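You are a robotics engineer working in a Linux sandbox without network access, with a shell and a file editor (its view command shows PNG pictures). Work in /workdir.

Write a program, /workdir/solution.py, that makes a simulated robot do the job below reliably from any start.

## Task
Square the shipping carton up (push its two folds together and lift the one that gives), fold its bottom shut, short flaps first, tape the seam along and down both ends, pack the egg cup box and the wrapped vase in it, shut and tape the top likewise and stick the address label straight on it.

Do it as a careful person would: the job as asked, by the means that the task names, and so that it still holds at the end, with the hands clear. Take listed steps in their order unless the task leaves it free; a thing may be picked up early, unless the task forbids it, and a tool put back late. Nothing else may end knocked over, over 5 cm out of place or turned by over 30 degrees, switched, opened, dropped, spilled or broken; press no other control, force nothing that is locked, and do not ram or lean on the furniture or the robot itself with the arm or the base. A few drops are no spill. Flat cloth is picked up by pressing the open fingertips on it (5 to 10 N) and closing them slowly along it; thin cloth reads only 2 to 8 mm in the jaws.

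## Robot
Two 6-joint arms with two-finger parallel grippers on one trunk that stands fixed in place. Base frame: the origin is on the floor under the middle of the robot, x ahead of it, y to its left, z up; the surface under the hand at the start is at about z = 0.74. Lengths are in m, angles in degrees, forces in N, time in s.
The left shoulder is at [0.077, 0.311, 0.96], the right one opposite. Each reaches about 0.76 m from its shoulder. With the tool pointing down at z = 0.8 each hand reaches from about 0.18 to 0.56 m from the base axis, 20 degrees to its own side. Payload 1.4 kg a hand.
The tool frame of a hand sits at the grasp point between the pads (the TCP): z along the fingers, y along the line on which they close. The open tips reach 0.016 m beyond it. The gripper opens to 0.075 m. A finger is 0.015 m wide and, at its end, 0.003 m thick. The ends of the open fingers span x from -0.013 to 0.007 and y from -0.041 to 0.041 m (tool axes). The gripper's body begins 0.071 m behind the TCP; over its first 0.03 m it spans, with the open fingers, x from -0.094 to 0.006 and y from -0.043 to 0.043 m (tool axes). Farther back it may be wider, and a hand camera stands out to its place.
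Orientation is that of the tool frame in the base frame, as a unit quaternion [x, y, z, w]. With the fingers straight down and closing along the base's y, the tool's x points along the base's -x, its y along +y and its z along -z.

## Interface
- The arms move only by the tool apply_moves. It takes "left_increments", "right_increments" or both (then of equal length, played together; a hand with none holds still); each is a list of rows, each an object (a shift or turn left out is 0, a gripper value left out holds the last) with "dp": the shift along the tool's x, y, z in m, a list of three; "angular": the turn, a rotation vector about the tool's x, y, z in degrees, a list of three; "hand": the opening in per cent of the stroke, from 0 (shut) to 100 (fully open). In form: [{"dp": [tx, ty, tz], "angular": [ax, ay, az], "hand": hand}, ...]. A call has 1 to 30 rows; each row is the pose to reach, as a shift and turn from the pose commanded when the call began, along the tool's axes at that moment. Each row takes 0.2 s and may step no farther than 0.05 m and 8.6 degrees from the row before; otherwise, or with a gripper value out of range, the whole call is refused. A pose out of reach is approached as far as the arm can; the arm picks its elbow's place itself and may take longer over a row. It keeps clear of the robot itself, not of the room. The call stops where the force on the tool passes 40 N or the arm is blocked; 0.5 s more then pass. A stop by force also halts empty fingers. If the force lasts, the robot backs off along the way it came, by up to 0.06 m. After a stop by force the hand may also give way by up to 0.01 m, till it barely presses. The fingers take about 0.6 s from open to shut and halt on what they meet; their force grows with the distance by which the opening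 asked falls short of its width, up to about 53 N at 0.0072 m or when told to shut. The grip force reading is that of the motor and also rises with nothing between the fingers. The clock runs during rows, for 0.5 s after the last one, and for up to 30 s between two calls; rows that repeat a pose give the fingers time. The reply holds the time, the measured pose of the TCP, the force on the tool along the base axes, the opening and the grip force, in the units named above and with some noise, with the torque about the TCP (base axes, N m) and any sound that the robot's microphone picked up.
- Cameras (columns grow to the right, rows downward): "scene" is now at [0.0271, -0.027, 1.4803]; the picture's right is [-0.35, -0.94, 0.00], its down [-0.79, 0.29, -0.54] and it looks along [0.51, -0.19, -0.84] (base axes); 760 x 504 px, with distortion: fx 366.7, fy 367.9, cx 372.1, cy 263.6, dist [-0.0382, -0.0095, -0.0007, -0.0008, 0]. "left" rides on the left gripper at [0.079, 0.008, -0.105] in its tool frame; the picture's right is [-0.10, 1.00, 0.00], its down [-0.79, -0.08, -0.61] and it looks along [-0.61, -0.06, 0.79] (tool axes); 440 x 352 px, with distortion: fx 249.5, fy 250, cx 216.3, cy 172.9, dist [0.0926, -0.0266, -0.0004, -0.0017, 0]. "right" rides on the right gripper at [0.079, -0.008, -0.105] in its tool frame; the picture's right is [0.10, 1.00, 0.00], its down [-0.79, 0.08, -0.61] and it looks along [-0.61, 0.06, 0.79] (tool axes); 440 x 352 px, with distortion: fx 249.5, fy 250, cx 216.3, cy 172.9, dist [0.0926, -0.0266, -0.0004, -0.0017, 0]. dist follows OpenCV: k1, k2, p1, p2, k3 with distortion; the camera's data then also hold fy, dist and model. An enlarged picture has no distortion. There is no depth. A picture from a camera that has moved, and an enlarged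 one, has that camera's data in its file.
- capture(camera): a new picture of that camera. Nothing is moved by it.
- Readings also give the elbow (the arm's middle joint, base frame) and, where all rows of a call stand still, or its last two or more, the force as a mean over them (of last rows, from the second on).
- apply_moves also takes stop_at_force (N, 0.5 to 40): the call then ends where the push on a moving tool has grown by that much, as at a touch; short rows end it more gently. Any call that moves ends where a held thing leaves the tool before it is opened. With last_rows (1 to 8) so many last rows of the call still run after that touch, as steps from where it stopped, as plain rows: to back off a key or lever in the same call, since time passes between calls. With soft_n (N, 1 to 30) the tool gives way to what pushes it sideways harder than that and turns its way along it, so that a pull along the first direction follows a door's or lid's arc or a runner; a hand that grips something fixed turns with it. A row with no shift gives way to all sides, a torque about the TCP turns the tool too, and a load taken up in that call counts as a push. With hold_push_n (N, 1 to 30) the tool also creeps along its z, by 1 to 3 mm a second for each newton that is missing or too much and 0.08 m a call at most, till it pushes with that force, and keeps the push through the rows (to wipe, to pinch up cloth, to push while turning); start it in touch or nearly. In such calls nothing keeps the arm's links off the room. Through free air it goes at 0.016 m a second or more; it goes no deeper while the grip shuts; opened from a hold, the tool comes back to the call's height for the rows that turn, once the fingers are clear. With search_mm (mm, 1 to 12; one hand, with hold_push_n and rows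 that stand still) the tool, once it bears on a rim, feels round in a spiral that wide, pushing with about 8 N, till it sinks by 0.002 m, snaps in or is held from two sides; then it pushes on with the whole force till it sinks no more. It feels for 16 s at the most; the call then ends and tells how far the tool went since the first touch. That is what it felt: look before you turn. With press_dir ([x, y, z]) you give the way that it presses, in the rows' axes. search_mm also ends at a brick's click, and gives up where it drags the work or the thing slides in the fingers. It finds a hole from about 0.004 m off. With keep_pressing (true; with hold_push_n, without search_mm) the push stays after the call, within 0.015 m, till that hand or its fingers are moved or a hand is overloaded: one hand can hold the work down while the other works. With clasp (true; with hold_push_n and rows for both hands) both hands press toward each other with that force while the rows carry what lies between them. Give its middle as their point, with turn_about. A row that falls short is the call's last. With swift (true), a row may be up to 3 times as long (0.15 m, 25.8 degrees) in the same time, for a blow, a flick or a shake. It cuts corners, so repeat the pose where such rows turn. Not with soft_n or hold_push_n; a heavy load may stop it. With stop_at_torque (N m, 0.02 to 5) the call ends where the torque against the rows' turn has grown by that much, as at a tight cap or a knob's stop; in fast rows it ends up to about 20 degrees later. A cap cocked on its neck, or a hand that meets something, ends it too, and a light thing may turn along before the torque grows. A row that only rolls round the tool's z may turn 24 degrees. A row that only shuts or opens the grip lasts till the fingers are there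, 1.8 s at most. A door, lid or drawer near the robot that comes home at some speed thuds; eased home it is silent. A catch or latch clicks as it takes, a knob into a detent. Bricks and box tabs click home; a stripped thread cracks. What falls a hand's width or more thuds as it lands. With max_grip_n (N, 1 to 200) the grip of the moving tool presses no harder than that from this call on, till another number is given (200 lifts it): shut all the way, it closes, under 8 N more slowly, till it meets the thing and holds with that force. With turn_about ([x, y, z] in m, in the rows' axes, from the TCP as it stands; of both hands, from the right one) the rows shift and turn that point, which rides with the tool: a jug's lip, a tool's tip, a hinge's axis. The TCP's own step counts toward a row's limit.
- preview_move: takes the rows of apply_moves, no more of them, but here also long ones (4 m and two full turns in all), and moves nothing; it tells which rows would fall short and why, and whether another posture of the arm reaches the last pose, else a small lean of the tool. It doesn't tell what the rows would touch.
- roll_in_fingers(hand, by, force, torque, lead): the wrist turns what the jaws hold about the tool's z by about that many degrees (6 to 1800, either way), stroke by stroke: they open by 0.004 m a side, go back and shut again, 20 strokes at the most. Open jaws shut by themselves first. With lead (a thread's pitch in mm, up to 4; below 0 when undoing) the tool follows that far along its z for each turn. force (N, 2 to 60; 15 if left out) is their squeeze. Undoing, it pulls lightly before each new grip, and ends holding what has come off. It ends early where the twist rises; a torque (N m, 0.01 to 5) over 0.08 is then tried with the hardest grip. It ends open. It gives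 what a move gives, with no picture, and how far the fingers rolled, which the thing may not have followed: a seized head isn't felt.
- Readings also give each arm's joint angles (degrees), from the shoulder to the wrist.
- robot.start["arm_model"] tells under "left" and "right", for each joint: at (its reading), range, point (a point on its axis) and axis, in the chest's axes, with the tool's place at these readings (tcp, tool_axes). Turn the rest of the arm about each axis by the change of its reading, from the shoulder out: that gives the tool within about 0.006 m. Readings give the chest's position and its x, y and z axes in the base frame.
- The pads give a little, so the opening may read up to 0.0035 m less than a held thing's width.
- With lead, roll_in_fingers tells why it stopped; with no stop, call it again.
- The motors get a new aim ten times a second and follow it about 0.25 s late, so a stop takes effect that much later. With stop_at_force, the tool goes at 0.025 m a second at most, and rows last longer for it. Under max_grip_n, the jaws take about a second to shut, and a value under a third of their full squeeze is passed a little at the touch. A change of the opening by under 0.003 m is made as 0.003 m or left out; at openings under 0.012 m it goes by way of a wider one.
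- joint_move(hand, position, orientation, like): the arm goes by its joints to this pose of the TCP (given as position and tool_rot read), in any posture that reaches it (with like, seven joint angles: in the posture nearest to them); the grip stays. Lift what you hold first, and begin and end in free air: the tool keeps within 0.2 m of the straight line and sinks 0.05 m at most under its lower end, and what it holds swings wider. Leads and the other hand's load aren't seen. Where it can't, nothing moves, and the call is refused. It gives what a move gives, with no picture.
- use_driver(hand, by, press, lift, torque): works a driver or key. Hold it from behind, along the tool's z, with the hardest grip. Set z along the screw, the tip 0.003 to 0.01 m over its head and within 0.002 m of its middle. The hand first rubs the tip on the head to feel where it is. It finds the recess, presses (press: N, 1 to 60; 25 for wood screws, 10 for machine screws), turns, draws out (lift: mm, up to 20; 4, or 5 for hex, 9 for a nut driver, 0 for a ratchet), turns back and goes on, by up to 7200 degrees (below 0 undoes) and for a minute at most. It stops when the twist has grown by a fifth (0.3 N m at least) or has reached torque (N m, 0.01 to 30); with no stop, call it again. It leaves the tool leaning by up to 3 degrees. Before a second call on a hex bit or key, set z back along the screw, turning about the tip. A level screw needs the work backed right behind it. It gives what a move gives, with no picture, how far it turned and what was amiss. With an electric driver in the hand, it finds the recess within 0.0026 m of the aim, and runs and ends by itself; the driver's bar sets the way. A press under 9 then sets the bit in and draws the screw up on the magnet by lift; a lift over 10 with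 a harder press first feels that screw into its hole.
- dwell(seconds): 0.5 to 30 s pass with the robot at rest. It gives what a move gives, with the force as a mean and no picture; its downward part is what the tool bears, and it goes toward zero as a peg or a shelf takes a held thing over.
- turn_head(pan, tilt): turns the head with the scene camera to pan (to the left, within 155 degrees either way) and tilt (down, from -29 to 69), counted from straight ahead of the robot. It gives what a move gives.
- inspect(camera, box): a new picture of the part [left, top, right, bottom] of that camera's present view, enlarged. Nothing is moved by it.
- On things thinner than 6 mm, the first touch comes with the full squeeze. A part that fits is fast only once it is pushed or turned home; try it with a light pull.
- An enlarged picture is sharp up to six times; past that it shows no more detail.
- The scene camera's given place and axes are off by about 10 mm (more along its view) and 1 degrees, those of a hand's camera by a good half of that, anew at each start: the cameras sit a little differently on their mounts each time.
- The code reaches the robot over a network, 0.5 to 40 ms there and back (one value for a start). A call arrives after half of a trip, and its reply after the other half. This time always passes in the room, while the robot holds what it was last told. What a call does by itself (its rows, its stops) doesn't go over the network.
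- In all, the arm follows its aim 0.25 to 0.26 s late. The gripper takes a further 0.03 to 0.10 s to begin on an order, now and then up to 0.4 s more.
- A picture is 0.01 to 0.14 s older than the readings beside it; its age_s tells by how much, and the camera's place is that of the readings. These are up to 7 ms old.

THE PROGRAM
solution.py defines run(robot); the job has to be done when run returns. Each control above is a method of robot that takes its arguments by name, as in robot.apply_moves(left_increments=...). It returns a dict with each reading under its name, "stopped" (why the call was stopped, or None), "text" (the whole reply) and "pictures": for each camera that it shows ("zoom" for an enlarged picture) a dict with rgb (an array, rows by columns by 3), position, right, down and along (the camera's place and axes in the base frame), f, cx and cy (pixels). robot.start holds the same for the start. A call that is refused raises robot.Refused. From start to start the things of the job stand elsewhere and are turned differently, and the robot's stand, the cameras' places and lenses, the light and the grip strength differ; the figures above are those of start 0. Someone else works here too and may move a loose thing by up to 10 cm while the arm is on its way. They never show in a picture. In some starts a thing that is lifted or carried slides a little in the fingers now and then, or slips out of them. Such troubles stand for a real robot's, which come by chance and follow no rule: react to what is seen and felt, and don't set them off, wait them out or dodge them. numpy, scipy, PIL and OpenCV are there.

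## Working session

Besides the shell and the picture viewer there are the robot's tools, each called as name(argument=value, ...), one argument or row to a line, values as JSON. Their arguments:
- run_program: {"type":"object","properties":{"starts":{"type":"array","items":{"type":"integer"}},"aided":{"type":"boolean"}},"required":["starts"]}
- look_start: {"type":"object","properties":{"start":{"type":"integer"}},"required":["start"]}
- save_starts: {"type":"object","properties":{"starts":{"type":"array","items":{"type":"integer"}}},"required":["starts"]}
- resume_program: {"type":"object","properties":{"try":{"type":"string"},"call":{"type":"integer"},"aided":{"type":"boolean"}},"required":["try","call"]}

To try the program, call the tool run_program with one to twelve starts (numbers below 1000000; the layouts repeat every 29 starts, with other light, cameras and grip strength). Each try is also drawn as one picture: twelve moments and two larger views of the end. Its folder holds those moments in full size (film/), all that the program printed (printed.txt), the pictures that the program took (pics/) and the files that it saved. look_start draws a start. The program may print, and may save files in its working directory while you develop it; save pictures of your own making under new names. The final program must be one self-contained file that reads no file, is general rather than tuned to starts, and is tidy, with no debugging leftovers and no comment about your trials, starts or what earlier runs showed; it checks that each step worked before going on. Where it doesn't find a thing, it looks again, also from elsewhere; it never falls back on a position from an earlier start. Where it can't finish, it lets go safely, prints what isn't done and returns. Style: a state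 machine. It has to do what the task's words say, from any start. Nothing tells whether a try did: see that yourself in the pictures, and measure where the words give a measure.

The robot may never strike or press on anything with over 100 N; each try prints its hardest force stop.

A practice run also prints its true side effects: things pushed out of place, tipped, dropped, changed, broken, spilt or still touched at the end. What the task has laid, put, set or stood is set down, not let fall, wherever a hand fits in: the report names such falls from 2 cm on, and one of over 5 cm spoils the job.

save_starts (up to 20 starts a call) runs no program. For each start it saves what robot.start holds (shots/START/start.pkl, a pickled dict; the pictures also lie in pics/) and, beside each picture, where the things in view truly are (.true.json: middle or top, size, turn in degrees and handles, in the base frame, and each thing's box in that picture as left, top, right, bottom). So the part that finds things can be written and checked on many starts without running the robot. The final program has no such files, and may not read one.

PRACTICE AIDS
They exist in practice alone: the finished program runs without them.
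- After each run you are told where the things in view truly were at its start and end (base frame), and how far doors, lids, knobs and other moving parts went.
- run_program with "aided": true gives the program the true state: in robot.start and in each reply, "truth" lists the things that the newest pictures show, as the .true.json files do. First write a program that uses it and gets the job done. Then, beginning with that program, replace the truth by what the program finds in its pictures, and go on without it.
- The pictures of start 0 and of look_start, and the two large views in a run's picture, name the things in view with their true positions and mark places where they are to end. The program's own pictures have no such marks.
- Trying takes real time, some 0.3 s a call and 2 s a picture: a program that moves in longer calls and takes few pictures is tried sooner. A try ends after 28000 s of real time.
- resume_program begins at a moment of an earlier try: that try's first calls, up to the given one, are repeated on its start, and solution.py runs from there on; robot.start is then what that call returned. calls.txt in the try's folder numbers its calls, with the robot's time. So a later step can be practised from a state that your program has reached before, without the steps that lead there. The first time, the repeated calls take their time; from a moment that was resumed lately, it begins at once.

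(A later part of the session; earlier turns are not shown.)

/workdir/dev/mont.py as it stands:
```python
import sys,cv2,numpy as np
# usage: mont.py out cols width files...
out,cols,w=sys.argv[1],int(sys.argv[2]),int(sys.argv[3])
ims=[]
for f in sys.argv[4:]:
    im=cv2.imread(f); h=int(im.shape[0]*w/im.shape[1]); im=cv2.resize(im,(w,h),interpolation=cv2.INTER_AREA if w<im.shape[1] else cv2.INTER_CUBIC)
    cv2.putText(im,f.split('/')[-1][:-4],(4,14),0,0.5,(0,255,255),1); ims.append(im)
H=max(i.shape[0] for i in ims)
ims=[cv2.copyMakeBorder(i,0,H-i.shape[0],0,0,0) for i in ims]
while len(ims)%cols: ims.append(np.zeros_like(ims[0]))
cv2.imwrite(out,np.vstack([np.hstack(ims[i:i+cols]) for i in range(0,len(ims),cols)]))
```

run_program(
  starts=[4,19],
  aided=true,
)

```text
start 4: the program ran to its end; ended at 993 s after 737 calls; force stops 1, the hardest at 40 N; side effects: parcel label is still touched; picture: runs/117_start4/film.png
truly, at the start (base frame, m): shipping carton middle [0.488, 0.048, 0.742], turned -115.0 degrees; egg cup box middle [0.269, 0.146, 0.763], turned 38.0 degrees; shipping carton inside top [0.445, 0.068, 0.813], turned -115.0 degrees; wrapped vase middle [0.483, 0.301, 0.762], turned -72.0 degrees; address label middle [0.348, -0.254, 0.815], turned -122.0 degrees; shipping carton back bottom flap middle [0.348, -0.041, 0.751], turned to 0.0 degrees (shut 90.0, open 0.0); shipping carton back wall middle [0.429, -0.079, 0.751], turned to 178.0 degrees (shut 90.0, open 0.0); label feeder middle [0.37, -0.268, 0.777], turned -122.0 degrees; shipping carton left bottom flap middle [0.423, 0.111, 0.748], turned to 0.0 degrees (shut 90.0, open 0.0); shipping carton front bottom flap middle [0.407, 0.086, 0.742], turned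 to 0.0 degrees (shut 90.0, open 0.0); shipping carton back top flap middle [0.51, -0.116, 0.751], turned to 0.0 degrees (shut 90.0, open 0.0); shipping carton left wall middle [0.5, 0.076, 0.748], turned to 2.0 degrees (shut 90.0, open 0.0); shipping carton front top flap middle [0.568, 0.011, 0.742], turned to 0.0 degrees (shut 90.0, open 0.0); shipping carton left top flap middle [0.577, 0.04, 0.748], turned to 0.0 degrees (shut 90.0, open 0.0); red tape gun middle [0.694, -0.299, 0.769], turned 97.0 degrees
truly, at the end (base frame, m): shipping carton middle [0.477, -0.059, 0.795], turned -159.0 degrees; egg cup box middle [0.447, 0.036, 0.77], turned 22.0 degrees; shipping carton inside top [0.452, 0.008, 0.748], turned -159.0 degrees; wrapped vase middle [0.468, -0.03, 0.769], turned 19.0 degrees; address label middle [0.372, -0.354, 0.951], turned -169.0 degrees; label feeder middle [0.446, -0.315, 0.777], turned -157.0 degrees; shipping carton back wall middle [0.426, 0.075, 0.795], turned to 90.3 degrees (shut 90.0, open 0.0); shipping carton back top flap middle [0.438, 0.042, 0.848], turned to 90.3 degrees (shut 90.0, open 0.0); shipping carton right top flap middle [0.389, -0.015, 0.844], turned to 89.9 degrees (shut 90.0, open 0.0); shipping carton front top flap middle [0.464, -0.026, 0.848], turned to 90.2 degrees (shut 90.0, open 0.0); shipping carton right wall middle [0.356, -0.028, 0.795], turned to 89.7 degrees (shut 90.0, open 0.0); shipping carton left top flap middle [0.513, 0.031, 0.844], turned to 89.9 degrees (shut 90.0, open 0.0); shipping carton back bottom flap middle [0.438, 0.042, 0.742], turned to 90.0 degrees (shut 90.0, open 0.0); red tape gun middle [0.692, -0.298, 0.769], turned 96.0 degrees; shipping carton left wall middle [0.547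, 0.044, 0.795], turned to 89.7 degrees (shut 90.0, open 0.0); shipping carton front bottom flap middle [0.464, -0.026, 0.742], turned to 90.0 degrees (shut 90.0, open 0.0)
truly, parts that move: shipping carton back bottom flap turns from 90 (shut) to 0 (open) degrees: 0 at the start, -15.5 to 90.4 on the way, 90 at the end; shipping carton back wall turns from 90 (shut) to 0 (open) degrees: 178 at the start, 45 to 178 on the way, 90.3 at the end; shipping carton left bottom flap turns from 90 (shut) to 0 (open) degrees: 0 at the start, 0 to 150.5 on the way, 89.7 at the end; shipping carton front bottom flap turns from 90 (shut) to 0 (open) degrees: 0 at the start, -1.8 to 90.4 on the way, 90 at the end; shipping carton back top flap turns from 90 (shut) to 0 (open) degrees: 0 at the start, -1.2 to 90.4 on the way, 90.3 at the end; shipping carton left wall turns from 90 (shut) to 0 (open) degrees: 2 at the start, 2 to 135 on the way, 89.7 at the end; shipping carton front top flap turns from 90 (shut) to 0 (open) degrees: 0 at the start, -0.6 to 90.3 on the way, 90.2 at the end; shipping carton left top flap turns from 90 (shut) to 0 (open) degrees: 0 at the start, -1.2 to 134.9 on the way, 89.9 at the end
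  ~ 332 heard: snap
Trouble while trying to lay the tape gun down: the move was stopped: stopped in row 2 (right hand): the force on the tool passed its limit at 40 N (the readings are from after the stop); the commanded pose is now the measured one.
  ! 451 the left forearm leant on something, up to 5 N
  ~ 606 heard: snap, rip
  ~ 609 heard: snap
Trouble while trying to take the label: the label is not between the fingers.
Trouble while trying to take the label: the label is not to be seen.
Trouble while trying to take the label: the label is not to be seen.
Trouble while trying to take the label: the label is not to be seen.
 SURVEY@0 CLEAR@39 CLEAR@62 DRAW_IN@83 OPEN_UP@112 SQUARE@134 SQUARE@162 STAND_UP@165 FOLD_SHORT@180 FOLD_LONG@202 TAKE_GUN@234 TAKE_GUN@251 SET_GUN@273 TAPE_UP@286 TAPE_ALONG@294 TAPE_OVER@309 TAPE_DOWN@316 CHECK_TAPE@335 LAY_GUN@343 LAY_GUN@365 TURN_OVER@367 FETCH2@397 PACK2@414 FETCH2@428 PACK2@443 FETCH2@455 FOLD_SHORT2@461 FOLD_LONG2@495 TAKE_GUN2@534 SET_GUN2@555 TAPE_UP2@569 TAPE_ALONG2@578 TAPE_OVER2@595 TAPE_DOWN2@602 CHECK_TAPE2@612 LAY_GUN2@620 TAKE_LABEL2@634 TAKE_LABEL2@673 TAKE_LABEL2@694 TAKE_LABEL2@715 -> TAKE_LABEL 735 2129s bb=90 bt=90 fb=90 ft=90 lb=89 lt=89 lw=89 rb=89 rt=89 front [0.477, -0.059, 0.795] -159/90

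start 19: the program ran to its end; ended at 316 s after 252 calls; force stops 0; side effects: none; picture: runs/117_start19/film.png
truly, at the start (base frame, m): egg cup box middle [0.414, 0.185, 0.763], turned 115.0 degrees; shipping carton inside top [0.434, -0.008, 0.813], turned -148.0 degrees; wrapped vase middle [0.616, 0.216, 0.762], turned 57.0 degrees; address label middle [0.371, -0.36, 0.815], turned -108.0 degrees; shipping carton back top flap middle [0.387, -0.197, 0.751], turned to 0.0 degrees (shut 90.0, open 0.0); shipping carton back wall middle [0.34, -0.121, 0.751], turned to 178.0 degrees (shut 90.0, open 0.0); shipping carton back bottom flap middle [0.293, -0.046, 0.751], turned to 0.0 degrees (shut 90.0, open 0.0); label feeder middle [0.396, -0.368, 0.777], turned -108.0 degrees; shipping carton front top flap middle [0.506, -0.123, 0.742], turned to 0.0 degrees (shut 90.0, open 0.0); shipping carton left top flap middle [0.529, -0.104, 0.748], turned to 0.0 degrees (shut 90.0, open 0.0); shipping carton left wall middle [0.485, -0.032, 0.748], turned to 2.0 degrees (shut 90.0, open 0.0); shipping carton front bottom flap middle [0.412, 0.028, 0.742], turned to 0.0 degrees (shut 90.0, open 0.0); shipping carton left bottom flap middle [0.44, 0.04, 0.748], turned to 0.0 degrees (shut 90.0, open 0.0); red tape gun middle [0.654, -0.436, 0.769], turned 73.0 degrees
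truly, at the end (base frame, m): shipping carton middle [0.418, 0.161, 0.742], turned -92.0 degrees; egg cup box middle [0.312, 0.581, 0.763], turned -140.0 degrees; shipping carton inside top [0.371, 0.163, 0.813], turned -92.0 degrees; wrapped vase middle [0.42, 0.49, 0.762], turned 40.0 degrees; address label middle [0.371, -0.36, 0.815], turned -108.0 degrees; label feeder middle [0.396, -0.368, 0.777], turned -108.0 degrees; shipping carton left bottom flap middle [0.334, 0.194, 0.748], turned to 0.3 degrees (shut 90.0, open 0.0); shipping carton left wall middle [0.419, 0.191, 0.748], turned to 2.0 degrees (shut 90.0, open 0.0); shipping carton front bottom flap middle [0.329, 0.164, 0.742], turned to 0.1 degrees (shut 90.0, open 0.0); shipping carton left top flap middle [0.504, 0.189, 0.748], turned to 0.0 degrees (shut 90.0, open 0.0); shipping carton front top flap middle [0.507, 0.159, 0.742], turned to 0.1 degrees (shut 90.0, open 0.0); red tape gun middle [0.654, -0.436, 0.769], turned 73.0 degrees; shipping carton back bottom flap middle [0.326, 0.024, 0.751], turned to 0.0 degrees (shut 90.0, open 0.0); shipping carton back wall middle [0.414, 0.022, 0.751], turned to 178.0 degrees (shut 90.0, open 0.0); shipping carton right wall middle [0.414, -0.009, 0.744], turned to 2.0 degrees (shut 90.0, open 0.0)
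truly, parts that move: shipping carton back top flap turns from 90 (shut) to 0 (open) degrees: 0 at the start, 0 to 0.6 on the way, 0.4 at the end; shipping carton back wall turns from 90 (shut) to 0 (open) degrees: 178 at the start, 178 to 178 on the way, 178 at the end; shipping carton back bottom flap turns from 90 (shut) to 0 (open) degrees: 0 at the start, 0 to 0 on the way, 0 at the end; shipping carton front top flap turns from 90 (shut) to 0 (open) degrees: 0 at the start, 0 to 0.1 on the way, 0.1 at the end; shipping carton left top flap turns from 90 (shut) to 0 (open) degrees: 0 at the start, 0 to 0 on the way, 0 at the end; shipping carton left wall turns from 90 (shut) to 0 (open) degrees: 2 at the start, 2 to 2 on the way, 2 at the end; shipping carton front bottom flap turns from 90 (shut) to 0 (open) degrees: 0 at the start, 0 to 0.1 on the way, 0.1 at the end; shipping carton left bottom flap turns from 90 (shut) to 0 (open) degrees: 0 at the start, 0 to 0.4 on the way, 0.3 at the end
Trouble while trying to move the wares out of the way: the egg cup box is not in the hand.
Trouble while trying to move the wares out of the way: the left hand cannot reach [0.61 0.2  0.87].
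Trouble while trying to stand the carton up: the right fingers missed the flap.
Trouble while trying to stand the carton up: the right fingers missed the flap.
Trouble while trying to stand the carton up: the right fingers missed the flap.
Trouble while trying to stand the carton up: the right fingers missed the flap.
 SURVEY@0 CLEAR@39 CLEAR@61 CLEAR@83 CLEAR@105 DRAW_IN@114 OPEN_UP@165 SQUARE@179 STAND_UP@182 STAND_UP@198 STAND_UP@215 STAND_UP@233 -> STAND_UP 250 555s lw=2 front [0.418, 0.161, 0.742] -92/0
```

```bash
cd /workdir; t(){ sed 's/bb=90 //; s/fb=90 //; s/lb=89 //; s/rb=89 //' runs/$1/trace.txt | awk -v a=$2 -v b=$3 '{n=($1=="=="?$3:$1)} n>=a && n<=b' | cut -c1-${4:-190}; }; declare -f t > dev/t.sh; t 117_start19 39 113; t 117_start19 160 183
```

```text
== CLEAR 39
40 seek:1237 | l [0.209,0.559,0.995] d[-1,-1,-5] r1 F[-1,-1,0] w0.0
42 find_item ([0.418, 0.186], 115) egg cup box err [4.0, 1.0] -0.5
43 seek:1237 | l [0.209,0.559,0.995] d[-1,-1,-5] r1 F[0,-2,-1] w0.0
45 find_item ([0.623, 0.218], 56) wrapped vase err [7.0, 2.0] -1.1
46 take_hold:1255 | l [0.406,0.205,0.863] d[-4,0,-2] r1 F[-4,1,0] w74.9
47 take_hold:1256 | l [0.409,0.204,0.882] d[-1,0,1] r1 F[-3,0,0] w74.9
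48 item_under ([0.414, 0.19], 115) egg cup box err [0.0, 5.0] 0.3
49 take_hold:1268 | l [0.417,0.191,0.801] d[1,3,1] r0 F[1,1,1] w74.9
50 take_hold:1269 | l [0.418,0.189,0.815] d[2,1,-1] r0 F[-1,1,0] w74.9
51 take_hold:1270 | l [0.416,0.187,0.756] d[0,-1,1] r0 F[0,0,1] w74.9
52 take_hold:1273 | l [0.418,0.186,0.756] d[2,-2,1] r0 F[0,0,0] w68.0
53 take_hold:1275 | l [0.415,0.186,0.77] d[-1,-2,-1] r0 F[0,0,0] w0.0
54 recover:2109 | l [0.416,0.188,0.77] d[1,1,1] r0 F[0,0,0] w0.0 | r [0.209,-0.56,0.998] d[0,1,0] r0 F[0,1,0] w0.0
55 recover:2114 | l [0.415,0.188,0.807] d[0,1,-2] r0 F[0,0,-1] w0.0
56 recover:2114 | r [0.204,-0.551,1.035] d[1,0,1] r1 F[0,1,-1] w0.0
57 recover:2114 | l [0.415,0.188,0.897] d[0,1,-3] r0 F[1,0,-1] w0.0
58 recover:2114 | l [0.416,0.188,0.986] d[0,1,-4] r0 F[-2,1,-1] w0.0
59 recover:2114 | l [0.326,0.358,1.001] d[-4,-2,1] r1 F[0,0,2] w0.0 | r [0.331,-0.36,1.002] d[1,0,2] r1 F[1,-1,1] w0.0
== CLEAR 61
62 seek:1237 | l [0.209,0.559,0.996] d[-1,-1,-4] r1 F[-1,-2,-2] w0.0
64 find_item ([0.356, 0.134], 114) egg cup box err [3.0, 0.0] 0.2
65 seek:1237 | l [0.209,0.56,0.996] d[-1,0,-4] r1 F[0,-1,0] w0.0
67 find_item ([0.623, 0.218], 56) wrapped vase err [7.0, 2.0] -0.9
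68 take_hold:1255 | l [0.344,0.154,0.863] d[-4,2,-2] r1 F[-2,1,-1] w74.9
69 take_hold:1256 | l [0.348,0.152,0.882] d[1,0,1] r0 F[-2,1,0] w74.9
70 item_under ([0.353, 0.136], 114) egg cup box err [-0.0, 2.0] 0.0
71 take_hold:1268 | l [0.356,0.136,0.801] d[1,1,1] r0 F[0,1,0] w74.9
72 take_hold:1270 | l [0.356,0.134,0.755] d[2,-1,0] r1 F[1,0,0] w74.9
73 take_hold:1273 | l [0.357,0.133,0.755] d[3,-2,0] r1 F[0,1,1] w69.1
74 take_hold:1275 | l [0.356,0.133,0.771] d[1,-2,0] r1 F[1,-1,4] w53.3
75 lift:1283 | l [0.357,0.133,0.88] d[3,-2,-1] r1 F[-1,0,-2] w53.3
76 set_down:1310 | l [0.308,0.583,0.846] d[-2,3,1] r0 F[-1,0,-1] w53.3
77 set_down:1312 | l [0.31,0.58,0.78] d[0,0,0] r0 F[-1,0,-1] w53.3
78 set_down:1314 | l [0.312,0.581,0.758] d[2,1,3] r1 F[0,0,3] w53.3
79 set_down:1315 | l [0.311,0.581,0.77] d[1,1,-1] r0 F[0,2,0] w74.9
80 set_down:1316 | l [0.298,0.568,0.866] d[3,1,1] r1 F[0,-1,0] w74.9
81 item_under ([0.309, 0.581], 40) egg cup box err [-3.0, 0.0] 0.2
== CLEAR 83
84 seek:1237 | l [0.211,0.558,1.008] d[1,-2,8] r1 F[1,1,2] w74.9
86 find_item ([0.623, 0.218], 56) wrapped vase err [7.0, 2.0] -1.0
87 take_hold:1255 | l [0.584,0.162,0.843] d[-2,-2,-2] r1 F[-3,1,-1] w74.9
88 take_hold:1256 | l [0.581,0.159,0.855] d[-2,0,-5] r1 F[3,-1,1] w74.9
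89 take_hold:1256 | l [0.585,0.159,0.869] d[2,0,9] r1 F[4,-2,0] w74.9
90 take_hold:1256 | l [0.586,0.158,0.872] d[3,-1,12] r1 F[-1,0,0] w74.9
91 item_under ([0.618, 0.212], 58) wrapped vase err [2.0, -4.0] 0.9
92 take_hold:1268 | l [0.606,0.201,0.798] d[-4,2,4] r1 F[-4,1,-1] w74.9
93 take_hold:1269 | l [0.618,0.191,0.822] d[12,-3,13] r3 F[-4,1,0] w74.9
94 take_hold:1269 | l [0.598,0.196,0.799] d[-8,2,-11] r2 F[2,0,1] w74.9
95 take_hold:1269 | l [0.607,0.194,0.809] d[1,0,0] r1 F[-1,0,-3] w74.9
96 take_hold:1270 | l [0.623,0.215,0.764] d[3,0,10] r1 F[-5,0,0] w74.9
97 take_hold:1273 | l [0.626,0.215,0.765] d[5,-1,11] r1 F[-2,0,1] w60.1
98 take_hold:1274 | l [0.617,0.21,0.769] d[0,0,1] r0 F[-1,0,1] w60.1
99 take_hold:1275 | l [0.616,0.21,0.764] d[-1,0,-4] r0 F[-5,1,0] w46.1
99 lift:1283 | l [0.616,0.21,0.764] d[-1,0,-4] r0 F[-5,1,0] w46.1
100 recover:2109 | l [0.617,0.21,0.766] d[1,0,1] r0 F[2,-1,0] w46.1 | r [0.33,-0.358,1.0] d[0,0,0] r0 F[0,0,0] w0.0
101 recover:2114 | l [0.609,0.211,0.771] d[-7,1,-14] r2 F[-2,-1,-2] w46.1
102 recover:2114 | r [0.319,-0.36,1.037] d[0,0,1] r1 F[0,0,0] w0.0
103 recover:2114 | l [0.327,0.36,1.002] d[-3,0,2] r0 F[0,0,0] w46.1 | r [0.33,-0.361,0.999] d[0,-1,-1] r0 F[0,0,1] w0.0
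== CLEAR 105
106 set_down:1310 | l [0.411,0.485,0.837] d[-9,-5,-7] r2 F[-1,0,-2] w46.1
107 set_down:1312 | l [0.421,0.491,0.781] d[1,1,2] r1 F[0,0,-1] w46.1
108 set_down:1314 | l [0.418,0.49,0.753] d[-2,0,-1] r0 F[-1,0,0] w46.1
109 set_down:1315 | l [0.417,0.488,0.768] d[2,2,-1] r1 F[-1,0,1] w74.9
110 set_down:1316 | l [0.382,0.456,0.855] d[11,7,10] r3 F[1,1,0] w74.9
111 item_under ([0.419, 0.49], 41) wrapped vase err [-1.0, -0.0] 0.7
112 clear:2172 | l [0.331,0.361,1.002] d[1,1,2] r1 F[-1,0,-1] w74.9 | r [0.33,-0.361,0.997] d[0,-1,-3] r1 F[0,-1,1] w0.0
160 drag_flat:1371 | l [0.419,0.166,0.811] d[2,1,0] r0 F[0,0,-2] w0.0 | r [0.424,-0.006,0.807] d[1,-1,-4] r0 F[0,0,-1] w0.0
161 drag_flat:1372 | l [0.33,0.36,1.002] d[0,0,2] r1 F[0,-1,0] w0.0 | r [0.331,-0.36,1.004] d[1,0,4] r2 F[0,0,1] w0.0
163 find_flat ([0.423, 0.251], -91) angle 2 err [3.0, -0.0] 1.1 lw=2 front [0.419, 0.151, 0.742] -92/0
== OPEN_UP 165
166 pop_open:1417 | l [0.417,0.262,0.796] d[-6,1,-4] r1 F[-2,-1,-1] w0.0 | r [0.414,-0.115,0.816] d[-3,0,-4] r1 F[-4,-1,0] w11.9
167 pop_open:1418 | l [0.419,0.261,0.759] d[-4,-1,-1] r1 F[0,0,1] w0.0 | r [0.409,-0.116,0.756] d[-9,-1,-4] r2 F[0,-1,1] w11.9
168 pop_open:1419 | l [0.423,0.269,0.772] d[0,0,-3] r0 F[2,0,-1] w0.0 | r [0.418,-0.109,0.774] d[1,2,-4] r1 F[1,0,0] w11.9
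169 pop_open:1419 | r [0.416,-0.112,0.777] d[-1,-1,-1] r0 F[2,0,-2] w11.9
170 pop_open:1419 | l [0.419,0.268,0.774] d[-4,-1,-1] r1 F[0,0,-1] w0.0
171 pop_open:1420 | l [0.427,0.264,0.738] d[4,2,-2] r1 F[0,0,8] w0.0 | r [0.417,-0.117,0.74] d[-1,-2,0] r1 F[0,0,4] w11.9
172 pop_open:1425 | r [0.416,-0.117,0.74] d[0,0,0] r1 F[-1,0,2] w33.8
173 pop_open:1426 | l [0.426,0.262,0.739] d[3,-4,-1] r1 F[0,3,7] w0.0 | r [0.421,-0.051,0.783] d[3,26,12] r5 F[3,1,-1] w33.8
174 pop_open:1437 | l [0.427,0.266,0.738] d[3,0,-2] r1 F[-1,0,6] w0.0 | r [0.421,-0.074,0.767] d[3,5,8] r2 F[-2,0,0] w33.8
175 pop_open:1438 | l [0.422,0.315,0.784] d[-2,2,-1] r1 F[0,0,-1] w0.0 | r [0.416,-0.122,0.801] d[0,1,2] r1 F[2,1,-1] w33.8
176 pop_open:1440 | l [0.425,0.312,0.867] d[1,-1,3] r1 F[0,1,-1] w0.0 | r [0.417,-0.138,0.84] d[1,0,1] r1 F[0,1,-1] w33.8
177 pop_open:1442 | l [0.328,0.359,1.003] d[-2,-1,3] r0 F[1,0,0] w0.0 | r [0.33,-0.36,1.005] d[0,0,5] r1 F[1,0,1] w33.8
== SQUARE 179
180 find_tube ([0.423, 0.123], -91) angle 181 err [3.0, -138.0] 0.8 lw=2 front [0.418, 0.161, 0.742] -92/0
== STAND_UP 182
183 find_tube ([0.422, 0.123], -91) angle 181 err [2.0, -138.0] 0.8 lw=2 front [0.418, 0.161, 0.742] -92/0
```

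```bash
cd /workdir; python3 dev/mont.py tmp/c.png 4 400 runs/117_start19/s0*.png runs/117_start19/s1*.png; ls runs/117_start19/pics | wc -l
```

```text
142
```

View /workdir/tmp/c.png

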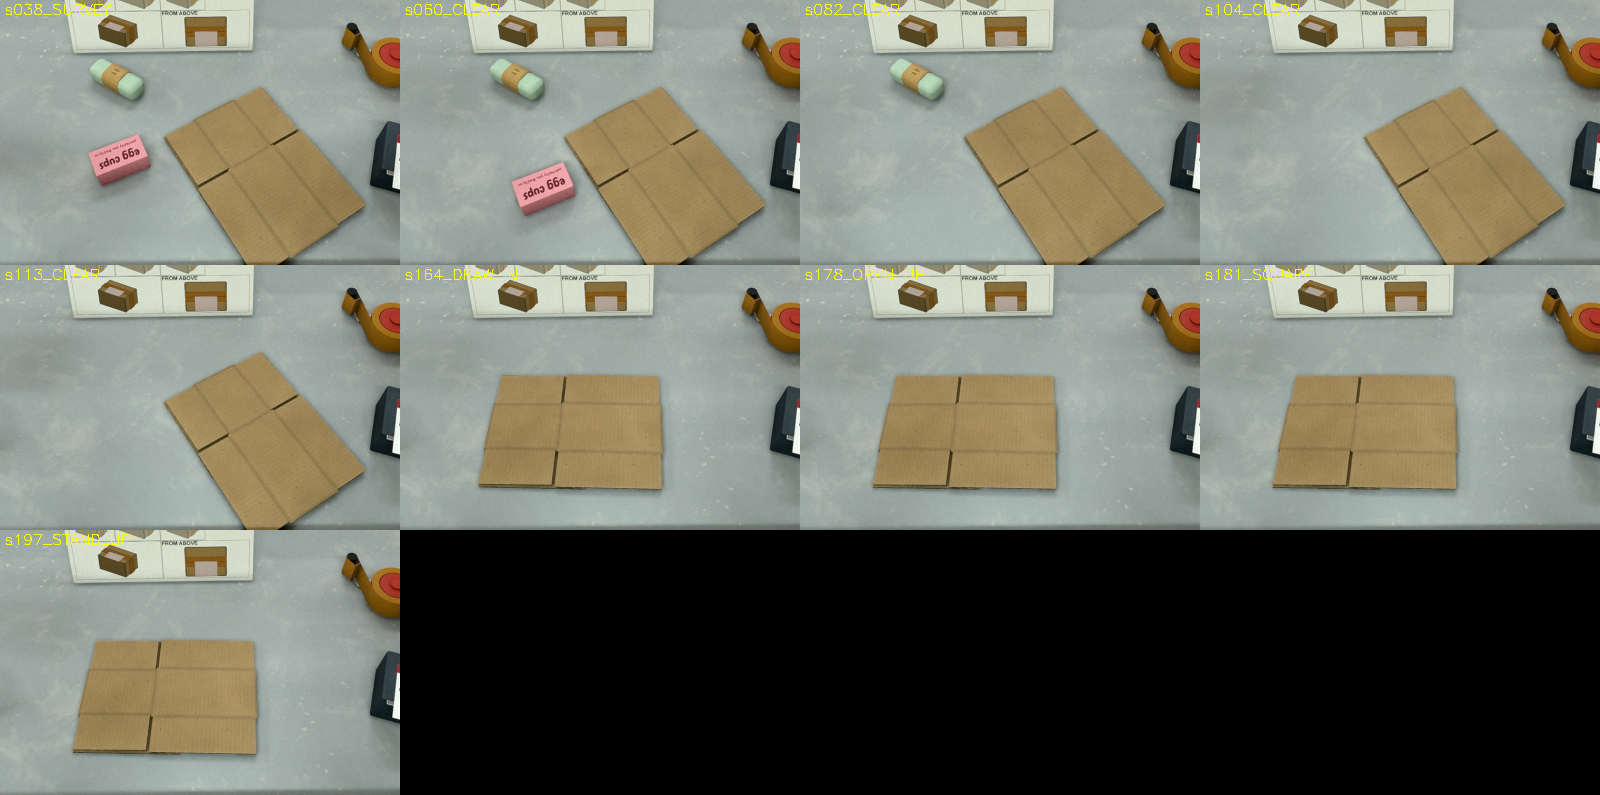

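```bash
cd /workdir; . dev/t.sh; t 117_start4 316 366 170; grep mouth runs/117_start4/trace.txt; t 117_start4 634 680 170 | grep -v swing; python3 dev/mont.py tmp/c.png 5 320 runs/117_start4/s[0-9]*.png
```

```text
== TAPE_DOWN 316
317 roll:1829 | r [0.339,0.035,0.891] d[2,-6,2] r1 F[-3,1,-3] w21.8
318 roll:1829 | r [0.342,0.04,0.883] d[5,-1,8] r1 F[-4,0,-2] w21.8
319 roll:1829 | r [0.34,0.036,0.861] d[3,-5,0] r1 F[-3,-1,-3] w21.8
320 roll:1829 | r [0.34,0.036,0.861] d[3,-4,0] r1 F[-4,0,-5] w21.8
321 roll:1829 | r [0.341,0.038,0.878] d[4,-3,3] r1 F[-2,1,-6] w21.8
322 roll:1829 | r [0.34,0.037,0.889] d[3,-4,-1] r1 F[-3,1,-6] w21.8
323 roll:1829 | r [0.34,0.037,0.896] d[3,-3,-1] r1 F[-3,1,-5] w21.8
324 roll:1829 | r [0.34,0.036,0.891] d[3,-4,2] r1 F[-2,1,-3] w21.8
325 roll:1829 | r [0.339,0.035,0.877] d[2,-6,2] r1 F[-3,0,-2] w21.8 ~rip
326 roll:1829 | r [0.34,0.036,0.862] d[3,-5,1] r1 F[-4,-1,-3] w21.8 ~rip
327 roll:1829 | r [0.34,0.036,0.855] d[3,-4,2] r1 F[-5,0,-3] w21.8
328 roll:1829 | r [0.34,0.036,0.846] d[3,-4,0] r1 F[-3,0,-2] w21.8
329 roll:1829 | r [0.34,0.036,0.841] d[3,-4,2] r1 F[-3,-1,-3] w21.8
330 roll:1829 | r [0.344,0.035,0.842] d[3,-3,1] r1 F[-4,2,-5] w21.8
331 roll:1829 | r [0.345,0.036,0.843] d[4,-2,2] r1 F[-4,2,-6] w21.8
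332 roll:1829 | r [0.347,0.045,0.851] d[6,6,10] r2 F[-5,2,-5] w21.8 ~snap
333 down_the_end:1931 | r [0.299,0.06,0.849] d[-5,5,-2] r2 F[-1,0,-6] w21.8
== CHECK_TAPE 335
336 unhold:1855 | l [0.48,0.004,0.977] d[7,-4,3] r2 F[0,0,-1] w0.0
337 lift_off:1936 | l [0.476,0.159,1.01] d[3,1,-4] r1 F[0,0,-1] w0.0
338 lift_off:1937 | l [0.328,0.36,1.002] d[-2,0,2] r1 F[1,0,1] w0.0
339 lift_off:1938 | r [0.3,0.059,0.978] d[1,2,-2] r0 F[0,0,-5] w21.8
340 lift_off:1939 | r [0.5,-0.252,1.045] d[0,-2,-5] r1 F[1,0,-3] w21.8
341 find_box ([0.453, -0.022], -26) skew -4 flaps [89.0, 89.0, 83.0, 84.0] err [-2.0, 0.0] -1.4 lb=90 lw=87 rb=90 front [0.422, -0.086, 0.864] -24/90
== LAY_GUN 343
344 gun_in_hand False [ 0.091 -0.015  4.274]true out 0.091 deep -0.005 swing 6
345 lay_gun:1788 | r [0.621,-0.351,0.891] d[-1,1,-1] r1 F[-4,1,-5] w21.8
346 lay_gun:1790 | r [0.648,-0.352,0.825] d[-4,0,-2] r1 F[-4,1,-4] w21.8
347 lay_gun:1791 | r [0.654,-0.352,0.831] d[2,-1,3] r1 F[-4,1,-4] w21.8
348 lay_gun:1791 | r [0.655,-0.352,0.831] d[2,-1,4] r1 F[-1,0,-3] w21.8
349 lay_gun:1791 | r [0.654,-0.351,0.828] d[1,0,1] r0 F[-1,0,-3] w21.8
350 lay_gun:1792 | r [0.653,-0.352,0.805] d[1,-1,1] r0 F[0,0,-3] w21.8
351 lay_gun:1795 | r [0.645,-0.352,0.791] d[-7,-1,-6] r2 F[0,0,0] w21.8
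352 lay_gun:1796 | r [0.646,-0.352,0.791] d[-7,-1,-6] r1 F[0,0,0] w22.2
353 lay_gun:1797 | r [0.671,-0.352,0.77] d[0,-1,16] r1 F[-6,0,6] w22.2
354 leave_handle:1727 | r [0.657,-0.354,0.739] d[0,0,0] r0 F[3,-2,2] w55.0
355 recover:2109 | l [0.328,0.361,1.001] d[0,0,0] r0 F[0,1,0] w0.0 | r [0.677,-0.353,0.771] d[-2,0,-3] r0 F[2,-1,0] w42.9
356 recover:2114 | r [0.681,-0.353,0.775] d[2,0,1] r1 F[0,-1,1] w57.7
357 recover:2114 | l [0.315,0.363,1.038] d[-1,0,1] r0 F[0,-2,-1] w0.0
358 recover:2114 | r [0.663,-0.35,0.801] d[-5,2,-9] r1 F[3,-1,-1] w57.7
359 recover:2114 | r [0.653,-0.348,0.885] d[-4,2,-12] r2 F[-1,1,-2] w57.7
360 recover:2114 | r [0.654,-0.348,0.984] d[2,2,-1] r1 F[-3,1,-1] w57.7
361 recover:2114 | l [0.329,0.36,0.998] d[-1,0,-2] r1 F[0,0,1] w0.0 | r [0.327,-0.36,1.003] d[-3,0,3] r2 F[1,0,2] w57.7
== LAY_GUN 365
367 mouth TURN_OVER [0.949 0.983 1.051 1.255]
397 mouth FETCH2 [0.305 0.439 0.541 0.676]
== TAKE_LABEL2 634
635 find_box ([0.441, -0.006], -24) skew -1 flaps [91.0, 91.0, 84.0, 90.0] err [-1.0, 1.0] -1.2 bt=90 ft=90 lt=90 lw=89 rt=90 front [0.415, -0.073, 0.795] 157/90
650 find_box ([0.451, 0.009], 19) skew -1 flaps [91.0, 91.0, 84.0, 85.0] err [-0.0, 1.0] -1.4 bt=90 ft=90 lt=89 lw=89 rt=89 front [0.477, -0.059, 0.795] -159/90
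651 take_label:2344 | r [0.209,-0.558,0.995] d[-1,2,-5] r1 F[-1,2,-1] w0.0
653 measure_label ([0.428, -0.289], -68) err [-8.0, 2.0] -1.5
653 find_label ([0.428, -0.289], -68) err [-8.0, 2.0] -1.5
654 take_label:2346 | r [0.33,-0.36,1.003] d[0,0,3] r1 F[1,-1,1] w0.0
655 peel_label:1979 | r [0.403,-0.234,0.902] d[-4,2,-3] r1 F[-2,-2,0] w42.1
656 measure_label ([0.429, -0.296], -68) err [-7.0, -5.0] -1.1
657 peel_label:1983 | r [0.396,-0.216,0.835] d[-3,-1,0] r0 F[0,0,1] w42.1
658 peel_label:1985 | r [0.4,-0.216,0.811] d[0,1,1] r0 F[0,0,1] w42.1
659 peel_label:1985 | r [0.405,-0.235,0.807] d[-1,1,-3] r1 F[2,2,-1] w42.1
660 peel_label:1986 | r [0.412,-0.247,0.825] d[1,1,-1] r0 F[1,1,0] w42.1
661 peel_label:1987 | r [0.405,-0.237,0.827] d[-2,-1,2] r0 F[0,1,0] w42.1
662 peel_label:1987 | r [0.406,-0.239,0.833] d[-3,1,-1] r0 F[0,1,0] w42.1
663 peel_label:1987 | r [0.408,-0.244,0.841] d[-2,0,1] r0 F[0,0,-1] w42.1
664 peel_label:1988 | r [0.41,-0.247,0.841] d[0,-2,1] r1 F[-2,-2,0] w12.9
666 peel_label:1992 | r [0.431,-0.298,0.869] d[0,-3,0] r1 F[-2,0,-2] w0.0
667 peel_label:1993 | r [0.422,-0.271,0.958] d[2,-2,1] r1 F[0,0,-1] w0.0
668 recover:2109 | l [0.33,0.36,1.003] d[0,0,0] r0 F[0,0,0] w0.0 | r [0.42,-0.27,0.958] d[-1,1,0] r1 F[0,0,1] w0.0
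669 recover:2114 | l [0.32,0.362,1.04] d[1,0,1] r1 F[1,-2,-1] w0.0
670 recover:2114 | r [0.416,-0.258,0.989] d[-1,0,-3] r0 F[0,0,0] w0.0
671 recover:2114 | l [0.329,0.359,0.997] d[-1,-1,-3] r1 F[0,0,1] w0.0 | r [0.325,-0.363,1.002] d[-5,-3,2] r2 F[1,0,1] w0.0
== TAKE_LABEL2 673
674 find_box ([0.451, 0.009], 19) skew -1 flaps [91.0, 91.0, 84.0, 85.0] err [-0.0, 1.0] -1.6 bt=90 ft=90 lt=89 lw=89 rt=89 front [0.477, -0.059, 0.795] -159/90
675 take_label:2344 | r [0.209,-0.559,0.995] d[-1,1,-5] r1 F[-1,2,-1] w0.0
677 measure_label False None
678 measure_label False None
```

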